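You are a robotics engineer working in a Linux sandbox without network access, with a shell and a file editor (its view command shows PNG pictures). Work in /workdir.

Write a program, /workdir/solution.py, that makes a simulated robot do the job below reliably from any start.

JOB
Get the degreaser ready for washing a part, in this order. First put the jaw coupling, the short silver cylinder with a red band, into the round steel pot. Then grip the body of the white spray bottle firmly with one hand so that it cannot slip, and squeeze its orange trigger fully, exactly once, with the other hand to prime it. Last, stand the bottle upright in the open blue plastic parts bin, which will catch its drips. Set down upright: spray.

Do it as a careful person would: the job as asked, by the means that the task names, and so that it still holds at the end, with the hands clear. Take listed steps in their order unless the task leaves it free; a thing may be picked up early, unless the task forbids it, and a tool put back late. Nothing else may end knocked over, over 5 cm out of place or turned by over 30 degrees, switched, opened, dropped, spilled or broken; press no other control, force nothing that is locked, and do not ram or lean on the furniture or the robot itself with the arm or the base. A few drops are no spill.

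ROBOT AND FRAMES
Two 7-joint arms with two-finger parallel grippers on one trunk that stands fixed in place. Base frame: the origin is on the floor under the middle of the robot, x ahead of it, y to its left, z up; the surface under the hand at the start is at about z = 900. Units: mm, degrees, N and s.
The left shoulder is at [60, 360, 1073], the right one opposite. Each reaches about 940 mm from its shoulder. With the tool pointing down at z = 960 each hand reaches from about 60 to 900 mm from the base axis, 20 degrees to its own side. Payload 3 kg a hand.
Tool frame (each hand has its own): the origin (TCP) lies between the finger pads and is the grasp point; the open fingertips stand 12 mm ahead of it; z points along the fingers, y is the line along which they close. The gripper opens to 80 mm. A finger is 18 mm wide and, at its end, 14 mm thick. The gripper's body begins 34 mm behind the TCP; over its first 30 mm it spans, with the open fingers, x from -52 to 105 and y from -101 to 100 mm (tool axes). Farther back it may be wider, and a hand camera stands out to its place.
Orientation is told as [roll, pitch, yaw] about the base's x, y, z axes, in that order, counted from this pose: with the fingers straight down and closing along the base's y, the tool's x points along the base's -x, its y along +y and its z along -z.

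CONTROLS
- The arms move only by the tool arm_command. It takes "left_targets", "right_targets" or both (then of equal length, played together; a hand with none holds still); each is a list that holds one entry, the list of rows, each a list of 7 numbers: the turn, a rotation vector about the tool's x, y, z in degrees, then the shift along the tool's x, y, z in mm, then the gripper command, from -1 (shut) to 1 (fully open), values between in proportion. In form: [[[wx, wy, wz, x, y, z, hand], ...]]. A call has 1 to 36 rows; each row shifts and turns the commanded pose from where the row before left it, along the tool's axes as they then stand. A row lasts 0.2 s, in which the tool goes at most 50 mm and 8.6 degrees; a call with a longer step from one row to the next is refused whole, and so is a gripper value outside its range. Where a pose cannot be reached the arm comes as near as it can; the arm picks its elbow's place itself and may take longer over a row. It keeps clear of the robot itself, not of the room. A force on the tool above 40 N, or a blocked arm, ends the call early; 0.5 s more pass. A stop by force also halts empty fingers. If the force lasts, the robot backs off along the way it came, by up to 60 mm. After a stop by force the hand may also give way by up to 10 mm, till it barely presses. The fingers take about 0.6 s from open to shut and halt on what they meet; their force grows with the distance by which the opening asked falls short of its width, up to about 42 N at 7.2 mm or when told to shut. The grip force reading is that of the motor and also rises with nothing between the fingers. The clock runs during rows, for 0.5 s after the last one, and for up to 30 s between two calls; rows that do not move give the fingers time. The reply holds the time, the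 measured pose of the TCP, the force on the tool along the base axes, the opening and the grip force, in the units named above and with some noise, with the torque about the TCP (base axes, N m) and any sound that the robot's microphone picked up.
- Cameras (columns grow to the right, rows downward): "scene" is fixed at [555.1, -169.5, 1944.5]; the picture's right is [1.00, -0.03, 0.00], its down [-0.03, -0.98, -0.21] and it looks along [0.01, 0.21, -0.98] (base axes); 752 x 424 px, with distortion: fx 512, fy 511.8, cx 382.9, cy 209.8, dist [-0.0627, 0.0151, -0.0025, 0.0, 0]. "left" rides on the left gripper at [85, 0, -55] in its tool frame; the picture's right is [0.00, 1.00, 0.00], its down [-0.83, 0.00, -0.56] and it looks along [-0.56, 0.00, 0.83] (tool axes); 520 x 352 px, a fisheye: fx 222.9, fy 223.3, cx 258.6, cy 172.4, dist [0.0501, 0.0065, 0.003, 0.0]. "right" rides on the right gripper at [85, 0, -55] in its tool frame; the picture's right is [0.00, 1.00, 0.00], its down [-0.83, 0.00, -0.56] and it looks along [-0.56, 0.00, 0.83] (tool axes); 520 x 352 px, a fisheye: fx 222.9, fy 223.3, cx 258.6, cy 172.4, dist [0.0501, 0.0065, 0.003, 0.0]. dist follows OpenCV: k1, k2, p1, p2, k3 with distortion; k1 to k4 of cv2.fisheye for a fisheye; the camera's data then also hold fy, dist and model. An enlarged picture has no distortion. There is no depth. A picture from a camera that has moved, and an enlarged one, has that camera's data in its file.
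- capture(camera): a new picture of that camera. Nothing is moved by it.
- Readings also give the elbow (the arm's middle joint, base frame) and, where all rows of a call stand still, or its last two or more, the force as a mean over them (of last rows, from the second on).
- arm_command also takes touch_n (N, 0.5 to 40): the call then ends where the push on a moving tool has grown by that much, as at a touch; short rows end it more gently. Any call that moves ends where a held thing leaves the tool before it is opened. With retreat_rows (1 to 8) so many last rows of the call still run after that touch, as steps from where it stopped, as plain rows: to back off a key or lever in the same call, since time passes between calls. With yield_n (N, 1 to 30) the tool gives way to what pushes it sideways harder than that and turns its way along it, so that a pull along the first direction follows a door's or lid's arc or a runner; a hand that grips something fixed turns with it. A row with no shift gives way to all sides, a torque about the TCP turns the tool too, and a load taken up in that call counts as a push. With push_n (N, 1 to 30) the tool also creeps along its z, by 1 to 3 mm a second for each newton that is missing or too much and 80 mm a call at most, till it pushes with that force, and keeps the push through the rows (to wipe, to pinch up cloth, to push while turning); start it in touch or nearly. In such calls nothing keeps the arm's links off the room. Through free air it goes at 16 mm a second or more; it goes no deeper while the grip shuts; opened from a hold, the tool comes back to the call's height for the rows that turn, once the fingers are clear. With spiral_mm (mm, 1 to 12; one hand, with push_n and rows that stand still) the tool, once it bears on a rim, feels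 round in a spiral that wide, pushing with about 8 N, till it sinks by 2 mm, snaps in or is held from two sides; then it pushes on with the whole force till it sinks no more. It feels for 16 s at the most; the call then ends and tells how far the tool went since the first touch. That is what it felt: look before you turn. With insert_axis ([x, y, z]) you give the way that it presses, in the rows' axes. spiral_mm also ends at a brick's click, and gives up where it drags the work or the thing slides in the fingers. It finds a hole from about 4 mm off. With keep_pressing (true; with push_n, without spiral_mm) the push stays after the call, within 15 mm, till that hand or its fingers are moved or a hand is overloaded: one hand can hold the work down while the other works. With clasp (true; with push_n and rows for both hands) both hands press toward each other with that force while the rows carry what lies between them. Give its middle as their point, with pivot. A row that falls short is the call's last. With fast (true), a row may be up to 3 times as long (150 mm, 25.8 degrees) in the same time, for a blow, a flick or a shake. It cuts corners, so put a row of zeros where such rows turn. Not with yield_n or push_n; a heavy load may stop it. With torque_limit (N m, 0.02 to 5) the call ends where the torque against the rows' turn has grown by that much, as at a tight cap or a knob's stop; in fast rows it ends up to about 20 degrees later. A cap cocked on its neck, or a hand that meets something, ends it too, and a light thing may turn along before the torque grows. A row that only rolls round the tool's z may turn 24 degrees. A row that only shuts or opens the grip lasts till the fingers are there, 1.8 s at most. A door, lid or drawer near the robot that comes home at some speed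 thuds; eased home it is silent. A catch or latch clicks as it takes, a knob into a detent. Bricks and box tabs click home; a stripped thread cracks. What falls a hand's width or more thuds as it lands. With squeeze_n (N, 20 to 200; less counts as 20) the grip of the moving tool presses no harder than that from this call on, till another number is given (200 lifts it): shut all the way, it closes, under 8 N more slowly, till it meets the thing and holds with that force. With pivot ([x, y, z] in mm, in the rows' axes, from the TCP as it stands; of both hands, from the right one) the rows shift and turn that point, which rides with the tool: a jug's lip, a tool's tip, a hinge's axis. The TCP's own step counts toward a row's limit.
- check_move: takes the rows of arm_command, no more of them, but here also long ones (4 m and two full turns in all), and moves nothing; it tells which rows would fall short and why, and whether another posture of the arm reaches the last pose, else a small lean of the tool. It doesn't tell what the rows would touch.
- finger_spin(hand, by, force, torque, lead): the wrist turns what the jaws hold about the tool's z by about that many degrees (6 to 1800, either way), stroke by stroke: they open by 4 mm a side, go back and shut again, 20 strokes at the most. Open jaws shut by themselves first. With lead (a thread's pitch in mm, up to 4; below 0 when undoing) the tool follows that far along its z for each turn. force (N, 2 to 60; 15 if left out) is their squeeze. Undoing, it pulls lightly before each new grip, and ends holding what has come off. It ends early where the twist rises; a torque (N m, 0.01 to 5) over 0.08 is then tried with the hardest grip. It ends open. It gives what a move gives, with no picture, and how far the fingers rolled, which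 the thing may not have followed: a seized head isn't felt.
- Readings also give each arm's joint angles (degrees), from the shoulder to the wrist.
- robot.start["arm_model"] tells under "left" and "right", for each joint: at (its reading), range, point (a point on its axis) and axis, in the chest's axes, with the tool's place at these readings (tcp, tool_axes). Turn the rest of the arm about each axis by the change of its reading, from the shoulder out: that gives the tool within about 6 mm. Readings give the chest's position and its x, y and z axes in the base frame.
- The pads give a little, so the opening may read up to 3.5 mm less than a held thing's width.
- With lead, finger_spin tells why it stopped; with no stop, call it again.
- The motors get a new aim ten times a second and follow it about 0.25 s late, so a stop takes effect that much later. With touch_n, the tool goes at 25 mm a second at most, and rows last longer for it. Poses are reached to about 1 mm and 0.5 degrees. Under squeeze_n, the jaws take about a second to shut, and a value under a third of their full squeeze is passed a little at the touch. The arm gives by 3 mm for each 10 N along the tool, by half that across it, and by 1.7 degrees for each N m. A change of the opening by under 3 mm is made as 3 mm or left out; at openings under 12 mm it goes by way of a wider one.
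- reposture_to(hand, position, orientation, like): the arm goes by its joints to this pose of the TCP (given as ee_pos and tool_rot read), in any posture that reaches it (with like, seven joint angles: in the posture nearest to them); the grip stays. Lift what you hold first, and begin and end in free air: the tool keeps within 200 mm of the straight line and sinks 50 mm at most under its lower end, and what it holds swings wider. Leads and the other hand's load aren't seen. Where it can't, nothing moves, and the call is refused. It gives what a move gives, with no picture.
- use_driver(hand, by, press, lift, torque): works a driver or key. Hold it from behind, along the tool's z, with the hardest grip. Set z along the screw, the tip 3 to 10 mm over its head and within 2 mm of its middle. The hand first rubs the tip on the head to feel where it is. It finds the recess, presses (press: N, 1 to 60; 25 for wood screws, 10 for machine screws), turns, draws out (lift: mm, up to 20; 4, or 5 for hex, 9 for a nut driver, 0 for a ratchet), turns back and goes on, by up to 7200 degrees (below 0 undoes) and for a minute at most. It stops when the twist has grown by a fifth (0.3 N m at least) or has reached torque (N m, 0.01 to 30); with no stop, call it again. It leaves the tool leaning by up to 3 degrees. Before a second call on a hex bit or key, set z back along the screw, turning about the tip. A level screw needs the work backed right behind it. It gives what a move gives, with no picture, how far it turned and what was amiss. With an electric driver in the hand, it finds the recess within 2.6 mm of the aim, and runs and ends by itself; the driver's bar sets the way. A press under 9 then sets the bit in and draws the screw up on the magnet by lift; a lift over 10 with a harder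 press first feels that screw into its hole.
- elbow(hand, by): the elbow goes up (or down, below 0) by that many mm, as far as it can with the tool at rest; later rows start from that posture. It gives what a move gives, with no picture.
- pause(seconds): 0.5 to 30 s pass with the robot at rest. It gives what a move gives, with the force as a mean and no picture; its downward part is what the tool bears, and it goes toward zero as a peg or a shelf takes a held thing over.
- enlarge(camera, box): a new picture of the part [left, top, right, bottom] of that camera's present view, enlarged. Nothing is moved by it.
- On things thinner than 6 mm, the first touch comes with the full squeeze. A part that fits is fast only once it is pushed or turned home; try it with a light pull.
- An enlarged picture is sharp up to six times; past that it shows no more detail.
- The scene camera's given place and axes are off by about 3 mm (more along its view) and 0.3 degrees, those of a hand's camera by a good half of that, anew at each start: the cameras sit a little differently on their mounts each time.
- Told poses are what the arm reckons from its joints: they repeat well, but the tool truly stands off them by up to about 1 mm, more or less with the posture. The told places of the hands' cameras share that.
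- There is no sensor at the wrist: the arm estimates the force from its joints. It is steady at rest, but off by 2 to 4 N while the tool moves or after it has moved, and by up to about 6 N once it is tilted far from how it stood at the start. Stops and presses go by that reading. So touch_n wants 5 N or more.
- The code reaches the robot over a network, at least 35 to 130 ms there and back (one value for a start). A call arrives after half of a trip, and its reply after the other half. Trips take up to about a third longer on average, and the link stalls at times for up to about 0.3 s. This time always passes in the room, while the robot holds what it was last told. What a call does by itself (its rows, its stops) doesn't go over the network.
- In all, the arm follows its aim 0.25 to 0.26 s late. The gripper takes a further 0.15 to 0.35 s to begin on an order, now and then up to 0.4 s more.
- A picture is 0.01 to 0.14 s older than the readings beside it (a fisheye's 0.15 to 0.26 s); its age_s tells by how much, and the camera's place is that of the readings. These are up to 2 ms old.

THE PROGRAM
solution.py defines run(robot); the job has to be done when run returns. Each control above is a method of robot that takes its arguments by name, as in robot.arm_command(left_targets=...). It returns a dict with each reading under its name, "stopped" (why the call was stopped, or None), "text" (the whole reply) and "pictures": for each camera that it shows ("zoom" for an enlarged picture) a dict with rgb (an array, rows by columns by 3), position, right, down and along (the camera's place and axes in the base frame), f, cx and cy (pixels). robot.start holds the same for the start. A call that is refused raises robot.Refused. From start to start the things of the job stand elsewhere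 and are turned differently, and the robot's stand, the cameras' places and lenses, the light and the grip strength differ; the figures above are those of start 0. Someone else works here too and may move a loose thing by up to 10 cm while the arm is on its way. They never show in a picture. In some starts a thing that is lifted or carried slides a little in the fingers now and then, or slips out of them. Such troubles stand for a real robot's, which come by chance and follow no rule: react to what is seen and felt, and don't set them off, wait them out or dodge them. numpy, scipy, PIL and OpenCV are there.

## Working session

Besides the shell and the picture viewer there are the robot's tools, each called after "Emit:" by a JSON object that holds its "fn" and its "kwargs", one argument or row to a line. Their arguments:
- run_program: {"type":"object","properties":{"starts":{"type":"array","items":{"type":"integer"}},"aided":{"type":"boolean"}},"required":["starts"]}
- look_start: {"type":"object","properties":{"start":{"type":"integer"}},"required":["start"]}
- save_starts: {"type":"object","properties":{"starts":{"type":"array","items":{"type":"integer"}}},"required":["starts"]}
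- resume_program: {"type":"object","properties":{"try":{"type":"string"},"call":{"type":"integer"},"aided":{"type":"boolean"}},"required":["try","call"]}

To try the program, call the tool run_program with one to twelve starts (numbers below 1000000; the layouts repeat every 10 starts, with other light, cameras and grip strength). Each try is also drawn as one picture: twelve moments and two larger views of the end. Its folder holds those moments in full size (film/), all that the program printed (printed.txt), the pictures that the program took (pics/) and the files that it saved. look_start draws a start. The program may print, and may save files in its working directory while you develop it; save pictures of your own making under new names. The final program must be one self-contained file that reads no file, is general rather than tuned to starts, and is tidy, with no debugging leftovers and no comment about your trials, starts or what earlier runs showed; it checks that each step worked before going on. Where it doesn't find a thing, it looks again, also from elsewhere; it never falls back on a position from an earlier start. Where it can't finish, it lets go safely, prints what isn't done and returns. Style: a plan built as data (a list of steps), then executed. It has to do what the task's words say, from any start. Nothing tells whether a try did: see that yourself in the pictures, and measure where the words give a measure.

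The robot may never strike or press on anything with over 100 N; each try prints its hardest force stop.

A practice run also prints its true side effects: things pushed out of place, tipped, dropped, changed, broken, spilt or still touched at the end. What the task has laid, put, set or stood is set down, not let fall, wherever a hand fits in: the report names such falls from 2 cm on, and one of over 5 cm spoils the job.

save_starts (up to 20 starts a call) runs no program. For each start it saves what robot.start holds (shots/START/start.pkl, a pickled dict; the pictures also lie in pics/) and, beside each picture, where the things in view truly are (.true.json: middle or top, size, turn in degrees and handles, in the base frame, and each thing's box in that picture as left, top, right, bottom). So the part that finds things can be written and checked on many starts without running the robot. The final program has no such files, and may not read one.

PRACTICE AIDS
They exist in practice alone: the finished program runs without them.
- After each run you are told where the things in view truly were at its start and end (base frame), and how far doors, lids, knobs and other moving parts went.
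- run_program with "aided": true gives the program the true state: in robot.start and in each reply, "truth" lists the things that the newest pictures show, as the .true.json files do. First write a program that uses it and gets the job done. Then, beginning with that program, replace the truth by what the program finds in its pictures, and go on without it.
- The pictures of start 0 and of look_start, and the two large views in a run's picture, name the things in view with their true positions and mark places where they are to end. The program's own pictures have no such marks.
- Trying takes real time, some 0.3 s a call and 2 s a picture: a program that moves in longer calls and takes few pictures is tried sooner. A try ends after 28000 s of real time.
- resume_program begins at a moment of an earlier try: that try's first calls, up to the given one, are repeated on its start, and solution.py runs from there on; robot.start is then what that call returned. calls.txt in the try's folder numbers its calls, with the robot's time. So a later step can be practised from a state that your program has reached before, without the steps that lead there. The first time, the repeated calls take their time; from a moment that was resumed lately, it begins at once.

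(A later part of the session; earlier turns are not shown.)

```bash
cd /workdir && ls && wc -l src/*.py && cat src/00_head.py src/10_vision.py
```

```text
__pycache__
build.sh
dev
lst.py
pics
runs
shots
solution.py
src
src_v1
start0
   77 src/00_head.py
  381 src/10_vision.py
  240 src/20_arm.py
  137 src/30_hand.py
  210 src/40_planner.py
  289 src/50_job.py
   99 src/60_plan.py
 1433 total
"""Get the degreaser ready for washing a part.

The jaw coupling goes into the steel pot; one hand grips the spray bottle's body while the other
squeezes its trigger once; then the bottle is stood in the blue bin.

Units are mm, degrees and N, in the robot's base frame.
A hand pose is (x, y, z, heading, tilt): the fingers point along `heading`, `tilt` below level, and
close along a level line. Past a tilt of 90 they point backward, with the hand's camera on top.
A thing's place is (x, y, z of its foot, yaw); the bottle's yaw is the way its nozzle points.
"""
from collections import Counter, deque, namedtuple
from contextlib import suppress
from itertools import product

import cv2
import numpy as np
from scipy.spatial.distance import cdist
from scipy.spatial.transform import Rotation

# --------------------------------------------------------------------------------------------
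# The bench and the things on it
# --------------------------------------------------------------------------------------------

TABLE_Z = 900.0
BENCH_X, BENCH_Y = (300.0, 1060.0), (-720.0, 560.0)  # the part of the bench that is searched

COUPLING_RADIUS, COUPLING_HEIGHT = 26.0, 56.0
POT_RADIUS, POT_HEIGHT = 48.5, 80.0
BIN_HALF_LENGTH, BIN_HALF_WIDTH, BIN_HEIGHT = 100.0, 70.0, 90.0
POT_FLOOR, BIN_FLOOR = 6.0, 4.0  # above the bench


def unit(angle):
    """Level unit vectors at the given angles."""
    a = np.radians(angle)
    return np.stack([np.cos(a), np.sin(a), np.zeros_like(a)], -1)


def wrap(angle, near=0.0):
    """The same angle, within half a turn of `near`."""
    return (angle - near + 180.0) % 360.0 - 180.0 + near


def apart(a, b):
    """Level distance between places."""
    return np.linalg.norm(np.asarray(a)[..., :2] - np.asarray(b)[..., :2], axis=-1)


def placed(points, place):
    """Points given in a thing's own frame, in the base frame."""
    return points @ np.array([unit(place[3]), unit(place[3] + 90.0), [0, 0, 1]]) + place[:3]


def tool_axes(heading, tilt):
    """The tool's x, y and z axes as matrix columns."""
    t = np.radians(tilt)[..., None]
    ahead, up = unit(heading), np.array([0.0, 0.0, 1.0])
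    return np.stack([-ahead * np.sin(t) - up * np.cos(t), unit(heading + 90.0),
                     ahead * np.cos(t) - up * np.sin(t)], -1)


def poses(xyz, heading, tilt):
    """Hand poses from positions and angles that broadcast against each other."""
    xyz = np.asarray(xyz, float)
    return np.stack(np.broadcast_arrays(xyz[..., 0], xyz[..., 1], xyz[..., 2], heading, tilt), -1)


def raised(pose, by):
    return pose + np.multiply.outer(by, [0.0, 0.0, 1.0, 0.0, 0.0])


def backed(pose, by):
    """The pose drawn back along its fingers, or straight up where these point steeply down."""
    tilt = np.where(abs(pose[..., 4] - 90.0) < 30.0, 90.0, pose[..., 4])
    return poses(pose[..., :3] - by * tool_axes(pose[..., 3], tilt)[..., 2], pose[..., 3], pose[..., 4])


# --------------------------------------------------------------------------------------------
# Seeing
# --------------------------------------------------------------------------------------------

FAINT, SURE = 0.28, 0.5  # scores of a match that is worth following, and of one that counts as found
MOVED_AT_MOST = 130.0  # how far round its last place a thing is looked for first


def ramp(value, zero, one):
    return np.clip((value - zero) / (one - zero), 0.0, 1.0)


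def plane_grid(x_range, y_range, z, step):
    """Points of a level plane, as an array of rows (y) by columns (x) by 3."""
    x, y = np.meshgrid(np.arange(*x_range, step), np.arange(*y_range, step))
    return np.stack([x, y, np.full_like(x, z, dtype=float)], -1)


class View:
    """A picture with its camera. Colours are judged against the colour of the bench's wood."""

    def __init__(self, picture, wood=None):
        self.picture = picture
        self.position = np.asarray(picture["position"], float)
        self.axes = np.array([picture["right"], picture["down"], picture["along"]], float)
        self.rgb = picture["rgb"].astype(np.float32) + 4.0
        self.wood = self._wood_colour() if wood is None else wood

    def _wood_colour(self):
        """The mean colour of the bench where it looks like wood, its near parts counting most."""
        grid = plane_grid(BENCH_X, BENCH_Y, TABLE_Z, 10.0)
        rgb = self.colours(grid).reshape(-1, 3)
        red, green, blue = rgb.T
        woody = ((red > 1.05 * green) & (red < 1.5 * green) & (green > 1.12 * blue)
                 & (green < 1.7 * blue) & (red > 45))
        if woody.sum() < 50:
            return np.array([140.0, 114.0, 85.0])
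        return np.average(rgb, 0, woody / np.linalg.norm(grid - self.position, axis=-1).ravel() ** 3)

    def project(self, points):
        """Pixel columns and rows of points; what lies behind the camera lands outside."""
        pic = self.picture
        x, y, z = np.moveaxis((points - self.position) @ self.axes.T, -1, 0)
        k = pic.get("dist")
        if pic.get("model") == "fisheye":
            r = np.hypot(x, y) + 1e-9
            t = np.arctan2(r, z)
            bent = t * np.polyval([k[3], k[2], k[1], k[0], 1.0], t * t) / r
            u, v, seen = x * bent, y * bent, t < 1.1
        else:
            u, v = x / np.maximum(z, 1.0), y / np.maximum(z, 1.0)
            r2 = u * u + v * v
            seen = (z > 1.0) & (r2 < 4.0)
            if k is not None:
                gain = np.polyval([k[4], k[1], k[0], 1.0], r2)
                u, v = (u * gain + 2 * k[2] * u * v + k[3] * (r2 + 2 * u * u),
                        v * gain + 2 * k[3] * u * v + k[2] * (r2 + 2 * v * v))
        pixels = np.stack([pic["cx"] + pic["f"] * u, pic["cy"] + pic.get("fy", pic["f"]) * v], -1)
        return np.where(seen[..., None], pixels, -100.0)

    def shows(self, points):
        """Which of the points fall inside the picture."""
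        pixels = self.project(points)
        return ((pixels >= 0) & (pixels < self.rgb.shape[1::-1])).all(-1)

    def colours(self, grid):
        """The picture's colour at each point of a grid; zero where it isn't in the picture."""
        pixels = self.project(grid).astype(np.float32)
        return cv2.remap(self.rgb, pixels, None, cv2.INTER_LINEAR, borderValue=0)

    def tones(self, grid):
        """How much each point of a grid looks like each colour (0 to 1), and its log brightness."""
        rgb = self.colours(grid)
        seen = (rgb.min(-1) > 3.0).astype(np.float32)
        red, green, blue = np.moveaxis(np.log(np.maximum(rgb, 1.0) / self.wood), -1, 0)
        warmth = red - blue
        redness = red - green - 0.7 * (green - blue)
        plain = seen * ramp(abs(redness), 0.3, 0.15)
        grey = plain * ramp(warmth, -0.14, -0.36) * ramp(warmth, -1.1, -0.85)
        tones = {
            "seen": seen,
            "light": green * seen,
            "wood": seen * ramp(abs(warmth), 0.28, 0.16) * ramp(abs(redness), 0.14, 0.08)
                    * ramp(green, -1.3, -1.0),
            "grey": grey,
            "white": grey * ramp(green, -0.6, -0.2),
            "orange": seen * ramp(warmth, 0.15, 0.5) * ramp(redness, 0.9, 0.6)
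                      * ramp(redness, -0.35, -0.2),
            "red": seen * ramp(redness, 0.35, 0.7) * ramp(warmth, -0.1, 0.2),
            "blue": seen * ramp(green - blue, -0.76, -0.92) * ramp(warmth, -1.0, -1.3),
        }
        tones["label"] = np.minimum(tones["grey"] + tones["orange"] + tones["red"], 1.0)
        return {name: tone.astype(np.float32) for name, tone in tones.items()}


def ring_mean(image, step, inner, outer):
    """The mean of a level map over a ring round each of its cells."""
    reach = int(outer / step) + 1
    r = np.hypot(*np.mgrid[-reach:reach + 1, -reach:reach + 1]) * step
    kernel = ramp(r, outer + step / 2, outer - step / 2)
    if inner > 0:
        kernel *= ramp(r, inner - step / 2, inner + step / 2)
    return cv2.filter2D(image, -1, kernel / kernel.sum(), borderType=cv2.BORDER_CONSTANT)


def peaks(score, grid, count, spacing):
    """The best few points of a score map, each with its score."""
    score, found = score.copy(), []
    for _ in range(count):
        best = np.unravel_index(np.argmax(score), score.shape)
        found.append((float(score[best]), grid[best]))
        score[apart(grid, grid[best]) < spacing] = -1.0
    return found


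def search_grid(near, radius, z, step):
    """A level grid round a place, or over the whole bench."""
    if near is None:
        return plane_grid(BENCH_X, BENCH_Y, z, step)
    return plane_grid((near[0] - radius, near[0] + radius), (near[1] - radius, near[1] + radius),
                      z, step)


class RoundThing:
    """A thing that is found by the rings that its round top shows."""

    def __init__(self, radius, height, likeness):
        self.radius, self.height, self.likeness = radius, height, likeness
        self.outline = np.array([[*(radius * unit(a))[:2], z]
                                 for a in range(0, 360, 30) for z in (0, height)])

    def find(self, view, near=None, radius=0.0, step=2.0):
        """The best match in the view as (score, place)."""
        foot = TABLE_Z if near is None else near[2]
        grid = search_grid(near, radius + 1.4 * self.radius, foot + self.height, step)
        tones = view.tones(grid)
        score = self.likeness(lambda tone, inner, outer: ring_mean(tones[tone], step, inner, outer))
        if near is not None:
            score[apart(grid, near) > radius] = 0.0
        best, point = peaks(score, grid, 1, step)[0]
        return best, np.array([point[0], point[1], foot, 0.0])

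    def confirm(self, view, place):
        """The best match near a place, as (score, place)."""
        return self.find(view, place, 22.0, 1.5)

    def measure(self, view, place):
        """The best match close to a place, finely, as (score, place)."""
        return self.find(view, place, 14.0, 0.5)


def coupling_likeness(ring):
    """A bright disc with a dark bore."""
    disc = (ring("white", 10, 23) + ring("grey", 10, 23)) / 2
    bore = np.tanh(ring("light", 8.5, 12) - ring("light", 3, 7.5))
    edge = np.maximum(ring("light", 21, 24.5) - ring("light", 25.5, 29), 0.0)
    return disc * np.maximum(bore, 0.0) ** 0.5 * (0.5 + 0.5 * np.tanh(3 * edge))


def pot_likeness(ring):
    """A grey disc with a thin bright rim."""
    edge = np.maximum(ring("grey", 43, 48) - ring("grey", 49.5, 55), 0.0)
    rim = ring("light", 46.2, 48.2) - (ring("light", 42.5, 45.2) + ring("light", 49.2, 52)) / 2
    return ring("grey", 0, 43) ** 2 * edge ** 0.5 * (0.3 + 0.7 * np.tanh(5 * np.maximum(rim, 0.0)))


def climb(merit, place, steps, halvings):
    """Move a place uphill in ever smaller steps; a step of 0 holds that number."""
    moves = [move for move in np.diag(np.array(steps, float)) if move.any()]
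    moves += [a + sign * b for i, a in enumerate(moves) for b in moves[:i] for sign in (1, -1)]
    place, best = np.array(place, float), merit(place)
    for level in range(halvings):
        for _ in range(8):
            before = best
            for move in moves:
                for trial in (place + move / 2 ** level, place - move / 2 ** level):
                    value = merit(trial)
                    if value > best:
                        place, best = trial, value
            if best == before:
                break
    place[3] = wrap(place[3])
    return place


class SolidThing:
    """A thing that is found by laying the outlines of its convex parts over the picture."""

    def __init__(self, parts, hint, judged_by):
        self.parts = [(tone, np.array(points, float)) for tone, points in parts]
        self.outline = np.vstack([points for _, points in self.parts])
        self.splits = np.cumsum([len(points) for _, points in self.parts])[:-1]
        self.tones = sorted({tone for tone, _ in parts})
        self.hint, self.judged_by = hint, judged_by

    def find(self, view, near=None, radius=0.0):
        """The best match in the view, turned any way, as (score, place)."""
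        foot = TABLE_Z if near is None else near[2]
        grid = search_grid(near, radius + 70.0, foot, 4.0)
        hint = self.hint(lambda tone, z, inner, outer:
                         ring_mean(view.tones(grid + [0, 0, z])[tone], 4.0, inner, outer))
        if near is not None:
            hint[apart(grid, near) > radius] = 0.0
        matches = [(0.0, np.array([0.0, 0.0, foot, 0.0]))]
        for score, point in peaks(hint, grid, 3, 70.0):
            if score > 0.05:
                overlay = Overlay(self, view, np.append(point, 0.0), 100)
                turned = sorted((np.append(point, yaw) for yaw in range(-180, 180, 15)),
                                key=overlay.gain, reverse=True)
                place = max((climb(overlay.gain, start, (12, 12, 0, 10), 2) for start in turned[:5]),
                            key=overlay.gain)
                matches.append(self.confirm(view, place, turns=(0, 180)))
        return max(matches, key=lambda match: match[0])

    def confirm(self, view, place, turns=(0,)):
        """The best match of the colours near a place, as (score, place)."""
        overlay = Overlay(self, view, place, 300)
        place = max((climb(overlay.gain, place + [0, 0, 0, turn], (6, 6, 0, 6), 4) for turn in turns),
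                    key=overlay.gain)
        return overlay.agreement(place), place

    def measure(self, view, place):
        """The best match of the edges near a place, as (score, place)."""
        overlay = Overlay(self, view, place, 400)
        for blur in (3.0, 1.2):
            overlay.find_edges(blur)
            place = climb(overlay.edge_fit, place, (blur, blur, 0, blur), 3)
        return overlay.edge_fit(place), place


class Overlay:
    """A distortion-free cut of a view round a thing, on which the thing's model is drawn."""

    WEIGHTS = {"orange": 3.0, "white": 1.0, "label": 0.5, "blue": 1.0}

    def __init__(self, thing, view, place, size):
        self.thing, self.eye, self.size = thing, view.position, size
        outline = placed(thing.outline, place)
        shown = view.shows(outline)
        rays = (outline[shown] if shown.sum() > 3 else outline) - self.eye
        rays /= np.linalg.norm(rays, axis=1, keepdims=True)
        along = rays.max(0) + rays.min(0)
        along /= np.linalg.norm(along)
        right = view.axes[0] - along * (view.axes[0] @ along)
        right /= np.linalg.norm(right)
        self.axes = np.array([right, np.cross(along, right), along])
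        local = rays @ self.axes.T
        self.f = size / 2 / min(1.3 * abs(local[:, :2] / local[:, 2:]).max(), 1.5)
        cut = self.eye + plane_grid((-size / 2, size / 2), (-size / 2, size / 2), self.f, 1.0) @ self.axes
        self.rgb, tones = view.colours(cut), view.tones(cut)
        self.seen = tones["seen"]
        self.maps = {tone: cv2.GaussianBlur(tones[tone], (0, 0), 1.1) for tone in thing.tones}
        against = tones["wood"] + 0.4 * (1 - tones["wood"]) if "blue" in thing.tones else 1.0
        self.gains = {tone: self.WEIGHTS[tone] * (share - against * (1 - share)) * self.seen
                      for tone, share in self.maps.items()}
        self.slopes = None

    def masks(self, place):
        """Where each of the thing's colours shows if it stands at the place."""
        thing = self.thing
        local = (placed(thing.outline, place) - self.eye) @ self.axes.T
        pixels = 16 * (self.f * local[:, :2] / np.maximum(local[:, 2:], 1.0) + self.size / 2)
        pixels = np.split(pixels.round().astype(np.int32), thing.splits)
        eye = (self.eye - place[:3]) @ np.array([unit(place[3]), unit(place[3] + 90), [0, 0, 1]]).T
        depth = [np.linalg.norm(eye - np.clip(eye, p.min(0), p.max(0))) for _, p in thing.parts]
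        drawn = np.zeros((self.size, self.size), np.uint8)
        for i in np.argsort(depth)[::-1]:
            number = 1 + thing.tones.index(thing.parts[i][0])
            cv2.fillConvexPoly(drawn, cv2.convexHull(pixels[i]), number, shift=4)
        return {tone: (drawn == 1 + i).view(np.uint8) for i, tone in enumerate(thing.tones)}

    def gain(self, place):
        return sum(cv2.mean(self.gains[tone], mask)[0] * cv2.countNonZero(mask)
                   for tone, mask in self.masks(place).items())

    def agreement(self, place):
        """The share of the telling parts that shows their colour; 0 if most are out of view."""
        masks = self.masks(place)
        shares = []
        for tone in self.thing.judged_by:
            seen = cv2.mean(self.seen, masks[tone])[0]
            shares.append(cv2.mean(self.maps[tone], masks[tone])[0] / seen if seen > 0.5 else 0.0)
        return min(shares)

    def find_edges(self, blur):
        smooth = cv2.GaussianBlur(np.log(self.rgb + 15.0), (0, 0), blur)
        inside = cv2.erode(self.seen, np.ones((int(5 * blur),) * 2), borderValue=0)
        self.slopes = np.stack(np.gradient(smooth, axis=(1, 0)), -1) * blur, inside

    def edge_fit(self, place):
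        """How much of the model's outline runs along edges of the picture (0 to 1)."""
        masks = self.masks(place)
        shapes = [sum(masks.values())] + ([masks["orange"]] if "orange" in masks else [])
        lines = [line[:, 0] for shape in shapes
                 for line in cv2.findContours(shape, cv2.RETR_LIST, cv2.CHAIN_APPROX_NONE)[0]]
        if not lines:
            return 0.0
        columns, rows = np.vstack(lines).T
        normals = np.vstack([np.roll(line, 3, 0) - np.roll(line, -3, 0) for line in lines])
        normals = normals[:, ::-1] * [1, -1] / (np.linalg.norm(normals, axis=1)[:, None] + 1e-6)
        slopes, inside = (image[rows, columns] for image in self.slopes)
        across = np.linalg.norm(np.einsum("pcd,pd->pc", slopes, normals), axis=1)
        along = np.linalg.norm(np.einsum("pcd,pd->pc", slopes, normals[:, ::-1] * [1, -1]), axis=1)
        strength = np.maximum(across - along, 0.0)
        return float((inside * strength / (strength + 0.12)).sum() / (inside.sum() + 50.0))


def lofted(*sections):
    """Points on level sections (z, half length, half width, squareness)."""
    c, s = unit(np.arange(0.0, 360.0, 15.0))[:, :2].T
    return np.vstack([np.column_stack([a * np.sign(c) * abs(c) ** (2 / n),
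                                       b * np.sign(s) * abs(s) ** (2 / n), np.full(len(c), z)])
                      for z, a, b, n in sections])


def slab(half_width, *profile):
    """Points of a side profile (u, z) drawn out to both sides."""
    return [(u, v, z) for u, z in profile for v in (-half_width, half_width)]


BOTTLE_PARTS = [
    ("label", lofted((0, 48, 26, 2.8), (6, 52, 29, 2.8), (95, 52, 29, 2.8))),
    ("white", lofted((95, 52, 29, 2.8), (108, 50, 27.5, 2.7), (120, 45, 24.5, 2.6),
                     (132, 39, 21.3, 2.5))),
    ("white", lofted((132, 39, 21.3, 2.5), (160, 25, 19.5, 2.2), (181, 14.5, 14.3, 2))),
    ("white", lofted((181, 14, 14, 2), (209, 14, 14, 2))),
    ("orange", lofted((209, 16.5, 16.5, 2), (227, 16.5, 16.5, 2))),
    ("orange", lofted((227, 11, 11, 2), (239, 11, 11, 2))),
    ("white", slab(11.5, (-35, 239), (10, 239), (41, 246), (43.5, 249), (43.5, 268), (41, 270),
                   (-19, 267), (-27, 264), (-33, 256))),
    ("white", slab(11.5, (-35, 246), (-39.5, 231), (-33, 225.5), (-17, 238))),
    ("orange", slab(8, (44, 251.5), (57.5, 251.5), (57.5, 267), (44, 267))),
    ("orange", slab(6.5, (31, 244), (40, 246), (47, 221), (39, 221))),
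    ("orange", slab(6.5, (39, 221), (47, 221), (44.5, 201), (38.5, 201))),
]
BIN_PARTS = [("blue", slab(BIN_HALF_WIDTH, (-BIN_HALF_LENGTH, 0), (-BIN_HALF_LENGTH, BIN_HEIGHT),
                           (60, BIN_HEIGHT), (BIN_HALF_LENGTH, 42), (BIN_HALF_LENGTH, 0)))]


def bottle_hint(ring):
    """White at the head and the shoulder, with orange near the collar."""
    return (ring("white", 262, 0, 10) * ring("white", 130, 0, 18)
            * ramp(ring("orange", 235, 0, 60), 0.0, 0.04) * (1.1 - ring("white", 262, 35, 60)))


def bin_hint(ring):
    return ring("blue", 45, 0, 100)


THINGS = {
    "coupling": RoundThing(COUPLING_RADIUS, COUPLING_HEIGHT, coupling_likeness),
    "pot": RoundThing(POT_RADIUS, POT_HEIGHT, pot_likeness),
    "bottle": SolidThing(BOTTLE_PARTS, bottle_hint, ("orange", "white")),
    "bin": SolidThing(BIN_PARTS, bin_hint, ("blue",)),
}


def identify(name, views, near=None):
    """The place of a thing on which the views agree best, with each view's match; or None."""
    thing, best, most = THINGS[name], None, SURE
    for finder in views:
        score, guess = thing.find(finder, near, MOVED_AT_MOST)
        if score > FAINT:
            matches = [(view, *thing.confirm(view, guess)) for view in views]
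            matches = [match for match in matches if match[1] > FAINT and apart(match[2], guess) < 30]
            support = sum(score for _, score, _ in matches)
            if support > most:
                best, most = matches, support
    return best


def mean_place(matches):
    """The mean of the places that agree with the surest, the sure and near views counting most."""
    views, scores, places = map(np.array, zip(*matches))
    surest = places[np.argmax(scores)]
    offsets = places - surest
    offsets[:, 3] = wrap(offsets[:, 3])
    distances = np.linalg.norm([view.position - surest[:3] for view in views], axis=1)
    return surest + np.average(offsets, 0, (scores / distances) ** 2 * (abs(offsets[:, 3]) < 15.0))
```

```bash
cd /workdir && cat src/20_arm.py src/30_hand.py
```

```text
# --------------------------------------------------------------------------------------------
# Foreseeing what a move of an arm does
# --------------------------------------------------------------------------------------------

MIN_GAP = 10.0  # least room that a planned move leaves round the arm
MIN_SLACK = 3.0  # least angle that it leaves before a joint's end
OVERHEAD = 150.0  # a plain way to a pose comes down on it from this high
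CLUTTER_HEIGHT = 45.0  # allowed for whatever else lies on the bench

# Upright blocks with round corners: (u of the middle, half length, half width, rounding, foot, top)
BLOCKS = {
    "coupling": [(0, 0, 0, COUPLING_RADIUS, 0, COUPLING_HEIGHT)],
    "pot": [(0, 0, 0, POT_RADIUS, 0, POT_HEIGHT)],
    "bin": [(0, BIN_HALF_LENGTH, BIN_HALF_WIDTH, 0, 0, BIN_HEIGHT)],
    "bottle": [(0, 27, 3, 26, 0, 125), (0, 20, 0, 22, 125, 165), (0, 3, 0, 19, 165, 226),
               (9, 49, 12, 0, 226, 270), (39, 9, 7, 0, 200, 226)],
}

# Balls (x, y, z, radius) that cover the hand and the last link, in the tool's axes
HAND_BALLS = np.array(
    [(0, y, z, 24) for y in (-82, -50, -17, 17, 50, 82) for z in (-55, -93)]
    + [(0, side * 47, 2, 12) for side in (-1, 1)] + [(0, side * 58, -20, 13) for side in (-1, 1)]
    + [(0, side * 68, -130, 30) for side in (-1, 1)]
    + [(-40, 0, -64, 25), (91, 0, -67, 22), (50, 0, -84, 20)]
    + [(0, 0, -135, 46), (0, 0, -175, 48), (0, 0, -215, 52), (0, 0, -255, 48)], float)
# Balls that cover a thing that is carried, in its own frame
LOAD_BALLS = {
    "coupling": np.array([(0, 0, 26, 34)], float),
    "bottle": np.array([(u, 0, z, 33) for u in (-24, 24) for z in (27, 85)]
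                       + [(0, 0, 145, 35), (-15, 0, 248, 30), (32, 0, 245, 32)], float),
}


def thing_gap(name, place, points):
    """Distance from points to a thing."""
    offset = points - place[..., :3]
    u = abs((offset * unit(place[..., 3])).sum(-1)[..., None] - [b[0] for b in BLOCKS[name]])
    v = abs((offset * unit(place[..., 3] + 90.0)).sum(-1))[..., None]
    _, length, width, rounding, foot, top = np.array(BLOCKS[name], float).T
    level = np.hypot(np.maximum(u - length, 0), np.maximum(v - width, 0)) - rounding
    upright = np.maximum(foot - offset[..., 2:], offset[..., 2:] - top)
    return np.hypot(np.maximum(level, 0), np.maximum(upright, 0)).min(-1)


def on_tool(balls, tcp, tool):
    """Balls that ride with the tool, in the base frame, for each of its positions and axes."""
    centres = balls[:, :3] @ tool.transpose(0, 2, 1) + tcp[:, None]
    return np.dstack([centres, np.broadcast_to(balls[:, 3], centres.shape[:2])])


class Bench:
    """What a move has to keep clear of: the bench, the things, the clutter and the other arm."""

    CELL = 5.0

    def __init__(self, things, room, arm_balls=None):
        self.things, self.room, self.arm_balls = things, room, arm_balls

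    @classmethod
    def mapped(cls, things, views):
        """Clutter is assumed wherever no view shows bare wood and no known thing stands."""
        grid = plane_grid(BENCH_X, BENCH_Y, TABLE_Z, cls.CELL)
        bare = np.max([view.tones(grid)["wood"] for view in views], 0) > 0.5
        for name, place in things.items():
            bare |= thing_gap(name, place, grid) < 22.0
        clutter = cv2.morphologyEx((~bare).astype(np.uint8), cv2.MORPH_OPEN, np.ones((2, 2)))
        return cls(things, cls.CELL * cv2.distanceTransform(1 - clutter, cv2.DIST_L2, 5))

    def without(self, *names):
        return Bench({n: p for n, p in self.things.items() if n not in names},
                     self.room, self.arm_balls)

    def with_thing(self, name, place):
        return Bench({**self.things, name: place}, self.room, self.arm_balls)

    def with_arm(self, balls):
        return Bench(self.things, self.room, balls)

    def beside(self, hand):
        """The bench with that hand's arm as it stands."""
        return self.with_arm(hand.arm.balls(hand.joints)[0])

    def cases(self, chosen):
        """The bench for some of many cases, where a thing or the other arm stands differently in each."""
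        things = {name: place[chosen] if place.ndim == 3 else place for name, place in self.things.items()}
        return Bench(things, self.room, self.arm_balls[chosen] if np.ndim(self.arm_balls) == 3 else self.arm_balls)

    def clutter_room(self, points):
        """Level distance to the nearest clutter; none is left outside the map."""
        column = np.round((points[..., 0] - BENCH_X[0]) / self.CELL).astype(int)
        row = np.round((points[..., 1] - BENCH_Y[0]) / self.CELL).astype(int)
        rows, columns = self.room.shape
        inside = (row >= 0) & (row < rows) & (column >= 0) & (column < columns)
        return self.room[row.clip(0, rows - 1), column.clip(0, columns - 1)] * inside

    def floor_room(self, points):
        """Level distance from points on the bench to the nearest thing of any kind."""
        return np.min([self.clutter_room(points)]
                      + [thing_gap(name, place, points) for name, place in self.things.items()], 0)

    def gap(self, balls, table=True):
        """The least room round each set of balls (sets by balls by 4)."""
        points, height = balls[..., :3], balls[..., 2] - TABLE_Z
        gap = np.hypot(self.clutter_room(points), np.maximum(height - CLUTTER_HEIGHT, 0))
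        if table:
            gap = np.minimum(gap, height)
        for name, place in self.things.items():
            gap = np.minimum(gap, thing_gap(name, place, points))
        if self.arm_balls is not None:
            other, radii = self.arm_balls[..., :3].swapaxes(-1, -2), self.arm_balls[..., None, :, 3]
            squared = ((points ** 2).sum(-1)[..., None] + (other ** 2).sum(-2)[..., None, :]
                       - 2 * points @ other)
            gap = np.minimum(gap, (np.sqrt(abs(squared)) - radii).min(-1))
        return (gap - balls[..., 3]).min(-1)


class Arm:
    """An arm's kinematics, for many moves at once. The arm takes the least joint motion."""

    def __init__(self, model, chest_position, chest_axes, side):
        chest, self.side = np.array(chest_axes, float), side
        self.rest = np.radians(model["at"])
        self.limits = np.radians(model["range"]).T
        self.points = np.array(model["point"]) @ chest + chest_position
        self.axes = np.array(model["axis"]) @ chest
        self.axes /= np.linalg.norm(self.axes, axis=1, keepdims=True)
        self.crosses = [np.cross(np.eye(3), axis) for axis in self.axes]
        self.tcp = np.array(model["tcp"]) @ chest + chest_position
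        self.tool = Rotation.from_matrix((np.array(model["tool_axes"]) @ chest).T).as_matrix()
        self.shoulder = self.points[1]

    def forward(self, joints):
        """The TCP, the tool's axes, and each joint's point and axis."""
        turn, shift = np.tile(np.eye(3), (len(joints), 1, 1)), np.zeros((len(joints), 3))
        points, axes = [], []
        for i, cross in enumerate(self.crosses):
            points.append(turn @ self.points[i] + shift)
            axes.append(turn @ self.axes[i])
            angle = (joints[:, i] - self.rest[i])[:, None, None]
            turn = turn @ (np.eye(3) + np.sin(angle) * cross + (1 - np.cos(angle)) * (cross @ cross))
            shift = points[-1] - turn @ self.points[i]
        return turn @ self.tcp + shift, turn @ self.tool, np.stack(points, 1), np.stack(axes, 1)

    def _cover(self, tcp, tool, points, axes):
        upper, elbow, wrist = points[:, 2], points[:, 3], points[:, 4]
        back = axes[:, 4] * np.sign(((elbow - wrist) * axes[:, 4]).sum(-1))[:, None]
        bulge = -self.side * axes[:, 5]  # the two forearms curve out to opposite sides
        flange = tcp - 207.0 * tool[..., 2]
        links = [(upper, 75), (elbow + 55 * axes[:, 3], 65), (elbow - 55 * axes[:, 3], 65),
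                 (wrist + 330 * back, 65), (wrist + 260 * back, 60),
                 (wrist + 195 * back + 45 * bulge, 55), (wrist + 130 * back + 75 * bulge, 42),
                 (wrist + 65 * back + 80 * bulge, 45), (wrist + 75 * bulge, 58), (wrist, 60),
                 ((wrist + flange) / 2, 55)]
        links = np.stack([np.column_stack([c, np.full(len(c), r)]) for c, r in links], 1)
        return np.concatenate([links, on_tool(HAND_BALLS, tcp, tool)], 1)

    def balls(self, joints):
        """Balls that cover the arm in each of the postures."""
        return self._cover(*self.forward(np.atleast_2d(joints)))

    def _gap(self, state, bench, load):
        gap = bench.gap(self._cover(*state))
        if load is not None:
            gap = np.minimum(gap, bench.gap(on_tool(load, *state[:2]), table=False))
        return gap

    def _strain(self, joints):
        """A cost for postures near a joint's end or near full stretch, and the least slack."""
        slack = np.degrees(np.minimum(joints - self.limits[0], self.limits[1] - joints))
        slack[:, 3] = np.minimum(slack[:, 3], np.degrees(joints[:, 3]) - 32.0)
        return 2 * (ramp(slack, 30.0, MIN_SLACK) ** 2).sum(1), slack.min(1)

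    def trace(self, joints, start, moves, margin=0.0):
        """Follow straight moves, each (poses, bench, load), for many cases at once.

        Gives the joints at the end and a cost, which is infinite where the moves can't be made.
        An arm that starts too near to something may move, as long as it gets no nearer.
        """
        start, *goals = np.broadcast_arrays(np.atleast_2d(start), *[move[0] for move in moves])
        joints = np.array(np.broadcast_to(joints, (len(start), 7)))
        cost = np.zeros(len(start))
        for goal, (_, bench, load) in zip(goals, moves):
            alive = np.isfinite(cost)
            if alive.any():
                joints[alive], more = self._follow(joints[alive], start[alive], goal[alive],
                                                   bench.cases(alive), load, margin)
                cost[alive] += more
            start = goal
        return joints, cost

    def _follow(self, joints, start, goal, bench, load, margin):
        span = np.maximum(np.linalg.norm((goal - start)[:, :3], axis=1),
                          4.0 * abs(goal - start)[:, 3:].max(1))
        steps = int(np.clip(span.max() / 25.0, 2, 22))
        cost, state = span / 300.0, self.forward(joints)
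        least_gap = np.minimum(MIN_GAP + margin, self._gap(state, bench, load) - 0.5)
        least_slack = np.minimum(MIN_SLACK + margin, self._strain(joints)[1] - 0.5)
        for share in np.append(np.arange(1, steps + 1) / steps, 1.0):
            aim = start + share * (goal - start)
            tcp, tool, points, axes = state
            twist = np.cross(tool, tool_axes(aim[:, 3], aim[:, 4]), axis=1).sum(2) / 2
            error = np.hstack([(aim[:, :3] - tcp) / 1000.0, twist])
            jacobian = np.dstack([np.cross(axes, tcp[:, None] - points) / 1000.0, axes])
            square = jacobian.transpose(0, 2, 1) @ jacobian + 1e-5 * np.eye(6)
            change = (jacobian @ np.linalg.solve(square, error[..., None]))[..., 0]
            joints = joints + change.clip(-0.5, 0.5)
            state = self.forward(joints)
            gap, (strain, slack) = self._gap(state, bench, load), self._strain(joints)
            cost += 0.15 * abs(change).sum(1) + (strain + 4 * ramp(gap, 60.0, MIN_GAP) ** 2) / steps
            lurches = abs(change).max(1) > 0.1 + 0.012 * span / steps
            cost[lurches | (gap < least_gap) | (slack < least_slack)] = np.inf
        cost[np.linalg.norm(state[0] - goal[:, :3], axis=1) > 3.0] = np.inf
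        return joints, cost

    def route(self, joints, start, goal, bench, load=None, then=(), margin=0.0):
        """Waypoints of a clear way to a pose, after which the moves `then` work too; or None.

        With a load, the way keeps the goal's tilt and height.
        """
        random = np.random.default_rng(0)
        for count in (100, 600):
            shares = np.stack([random.uniform(0, 0.5, count), random.uniform(0.5, 1, count)])
            detours = random.uniform([-240, -240, 0, -30, -40], [120, 240, 260, 30, 40],
                                     (2, count, 5)) * random.uniform(0, 1, (count, 1))
            ways = start + shares[..., None] * (goal - start) + detours
            ways[:, 0] = [start + (goal - start) / 3, goal - (goal - start) / 3]
            ways[:, 1], ways[:, 2] = raised(goal, OVERHEAD), raised(start, OVERHEAD)
            ways[:, 3:9] = [[start], [goal]]
            ways[:, 3:9, 2] = np.maximum(ways[:, 3:9, 2], TABLE_Z + np.linspace(200, 460, 6))
            ways[..., 4] = ways[..., 4].clip(min(start[4], goal[4]), max(start[4], goal[4]))
            if load is not None:
                ways[..., 2], ways[..., 4] = goal[2], goal[4]
            moves = [(pose, bench, load) for pose in (*ways, goal)] + list(then)
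            _, cost = self.trace(joints, start, moves, margin)
            best = int(np.argmin(cost))
            if np.isfinite(cost[best]):
                return [goal] if best == 0 else [*ways[:, best], goal]
        return None


# --------------------------------------------------------------------------------------------
# Driving a hand
# --------------------------------------------------------------------------------------------

FAST, LOADED, SLOW, CREEP = 44.0, 26.0, 14.0, 4.0  # longest step of a row
WIDE_OPEN = 80.0
ROWS_PER_CALL = 36

PARKING = np.array([300.0, 430.0, 1290.0, 0.0, 90.0])  # of the left hand; mirrored for the right
PARKED_POSTURES = [[0.0, -52.3, -8.0, 129.0, -6.5, 103.0, -6.4],  # elbow up
                   [40.0, -62.0, -23.9, 127.2, -22.5, 111.0, 19.8],  # elbow out
                   [-40.0, -53.3, 11.5, 128.8, 9.5, 103.7, -30.8]]  # elbow in


class Setback(Exception):
    """A step went otherwise than planned. The job goes on from a new look at the bench."""

    blame = 1  # how much it counts against the grips that were tried


class DeadEnd(Setback):
    """A setback that would come again with the same grip."""

    blame = 3


class Hand:
    """One arm with its gripper."""

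    def __init__(self, robot, name):
        start = robot.start
        self.robot, self.name, self.reading = robot, name, start
        self.side = 1.0 if name == "left" else -1.0
        self.arm = Arm(start["arm_model"][name], start["chest position"], start["chest axes"], self.side)
        self.parking = self.on_own_side(PARKING)
        self.other = None
        self.grip_order = 1.0
        self.rough_heading = 0.0  # tells which way round the wrist is wound
        self.blame = Counter()  # for each grip, since the last action that worked

    def on_own_side(self, left_pose):
        return left_pose * np.array([1.0, self.side, 1.0, self.side, 1.0])

    def _read(self, what):
        return np.array(self.reading[f"{self.name}_{what}"], float)

    @property
    def joints(self):
        return np.radians(self._read("joint angles"))

    @property
    def width(self):
        return float(self._read("grip_width"))

    @property
    def squeeze(self):
        return float(self._read("grasp_force"))

    @property
    def axes(self):
        turn = Rotation.from_euler("xyz", self._read("tool_rot"), degrees=True).as_matrix()
        return turn * [-1.0, 1.0, -1.0]

    @property
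    def pose(self):
        _, y, z = self.axes.T
        heading = wrap(np.degrees(np.arctan2(-y[0], y[1])), self.rough_heading)
        tilt = wrap(np.degrees(np.arctan2(-z[2], z @ unit(heading))), 90.0)
        return poses(self._read("ee_pos"), heading, tilt)

    def _send(self, rows, **options):
        """Play rows; gives the reason if they were stopped."""
        rows = [[*map(float, row), self.grip_order] for row in rows]
        for first in range(0, len(rows), ROWS_PER_CALL):
            targets = {f"{self.name}_targets": [rows[first:first + ROWS_PER_CALL]]}
            self.reading = self.robot.arm_command(**targets, **options)
            if self.reading["stopped"]:
                return self.reading["stopped"]
        return None

    def _rows(self, goal, step):
        """Rows along the straight way to a pose, eased in and out."""
        start, axes = self.pose, self.axes
        self.rough_heading = (start[3] + goal[3]) / 2
        span = max(np.linalg.norm((goal - start)[:3]), 6.0 * np.linalg.norm((goal - start)[3:]))
        count = int(np.pi / 2 * span / step) + 1
        rows, at = [], start
        for share in np.sin(np.pi / 2 * np.arange(1, count + 1) / count) ** 2:
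            pose = start + share * (goal - start)
            turned = tool_axes(pose[3], pose[4])
            rows.append([*Rotation.from_matrix(axes.T @ turned).as_rotvec(degrees=True),
                         *(pose - at)[:3] @ axes])
            at, axes = pose, turned
        return rows

    def move(self, goal, step=FAST):
        """Go straight to a pose through free air."""
        if np.linalg.norm(goal - self.pose) < 0.8:
            return
        stopped = self._send(self._rows(goal, step))
        if stopped:
            raise Setback(f"the {self.name} hand was {stopped}")
        if np.linalg.norm(goal - self.pose) > 12.0:
            raise Setback(f"the {self.name} hand fell short of a pose")

    def feel(self, goal, force):
        """Go gently toward a pose till something is touched. Gives the distance that is left."""
        self._send(self._rows(goal, CREEP), touch_n=force)
        return float(np.linalg.norm((goal - self.pose)[:3]))

    def take_posture(self, joints):
        """Bring the parked arm into a posture; its own drifts from move to move."""
        if abs(np.degrees(self.joints) - joints).max() > 1.5:
            with suppress(self.robot.Refused):
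                self.reading = self.robot.reposture_to(
                    hand=self.name, position=self.parking[:3].tolist(), orientation=[0, 0, 0], like=joints)

    def open_to(self, width):
        self.grip_order = float(np.clip(2.0 * width / WIDE_OPEN - 1.0, -1.0, 1.0))
        for _ in range(3):
            if abs(self.width - width) < 1.0:
                break
            self._send(np.zeros((3, 6)))

    def shut(self):
        """Shut the fingers with full force. Gives the width of what they hold."""
        self.grip_order = -1.0
        self._send(np.zeros((6, 6)))
        return self.width

    def holds(self):
        return self.grip_order == -1.0 and self.width > 12.0

    def settle(self):
        self.reading = self.robot.pause(seconds=0.5)
```

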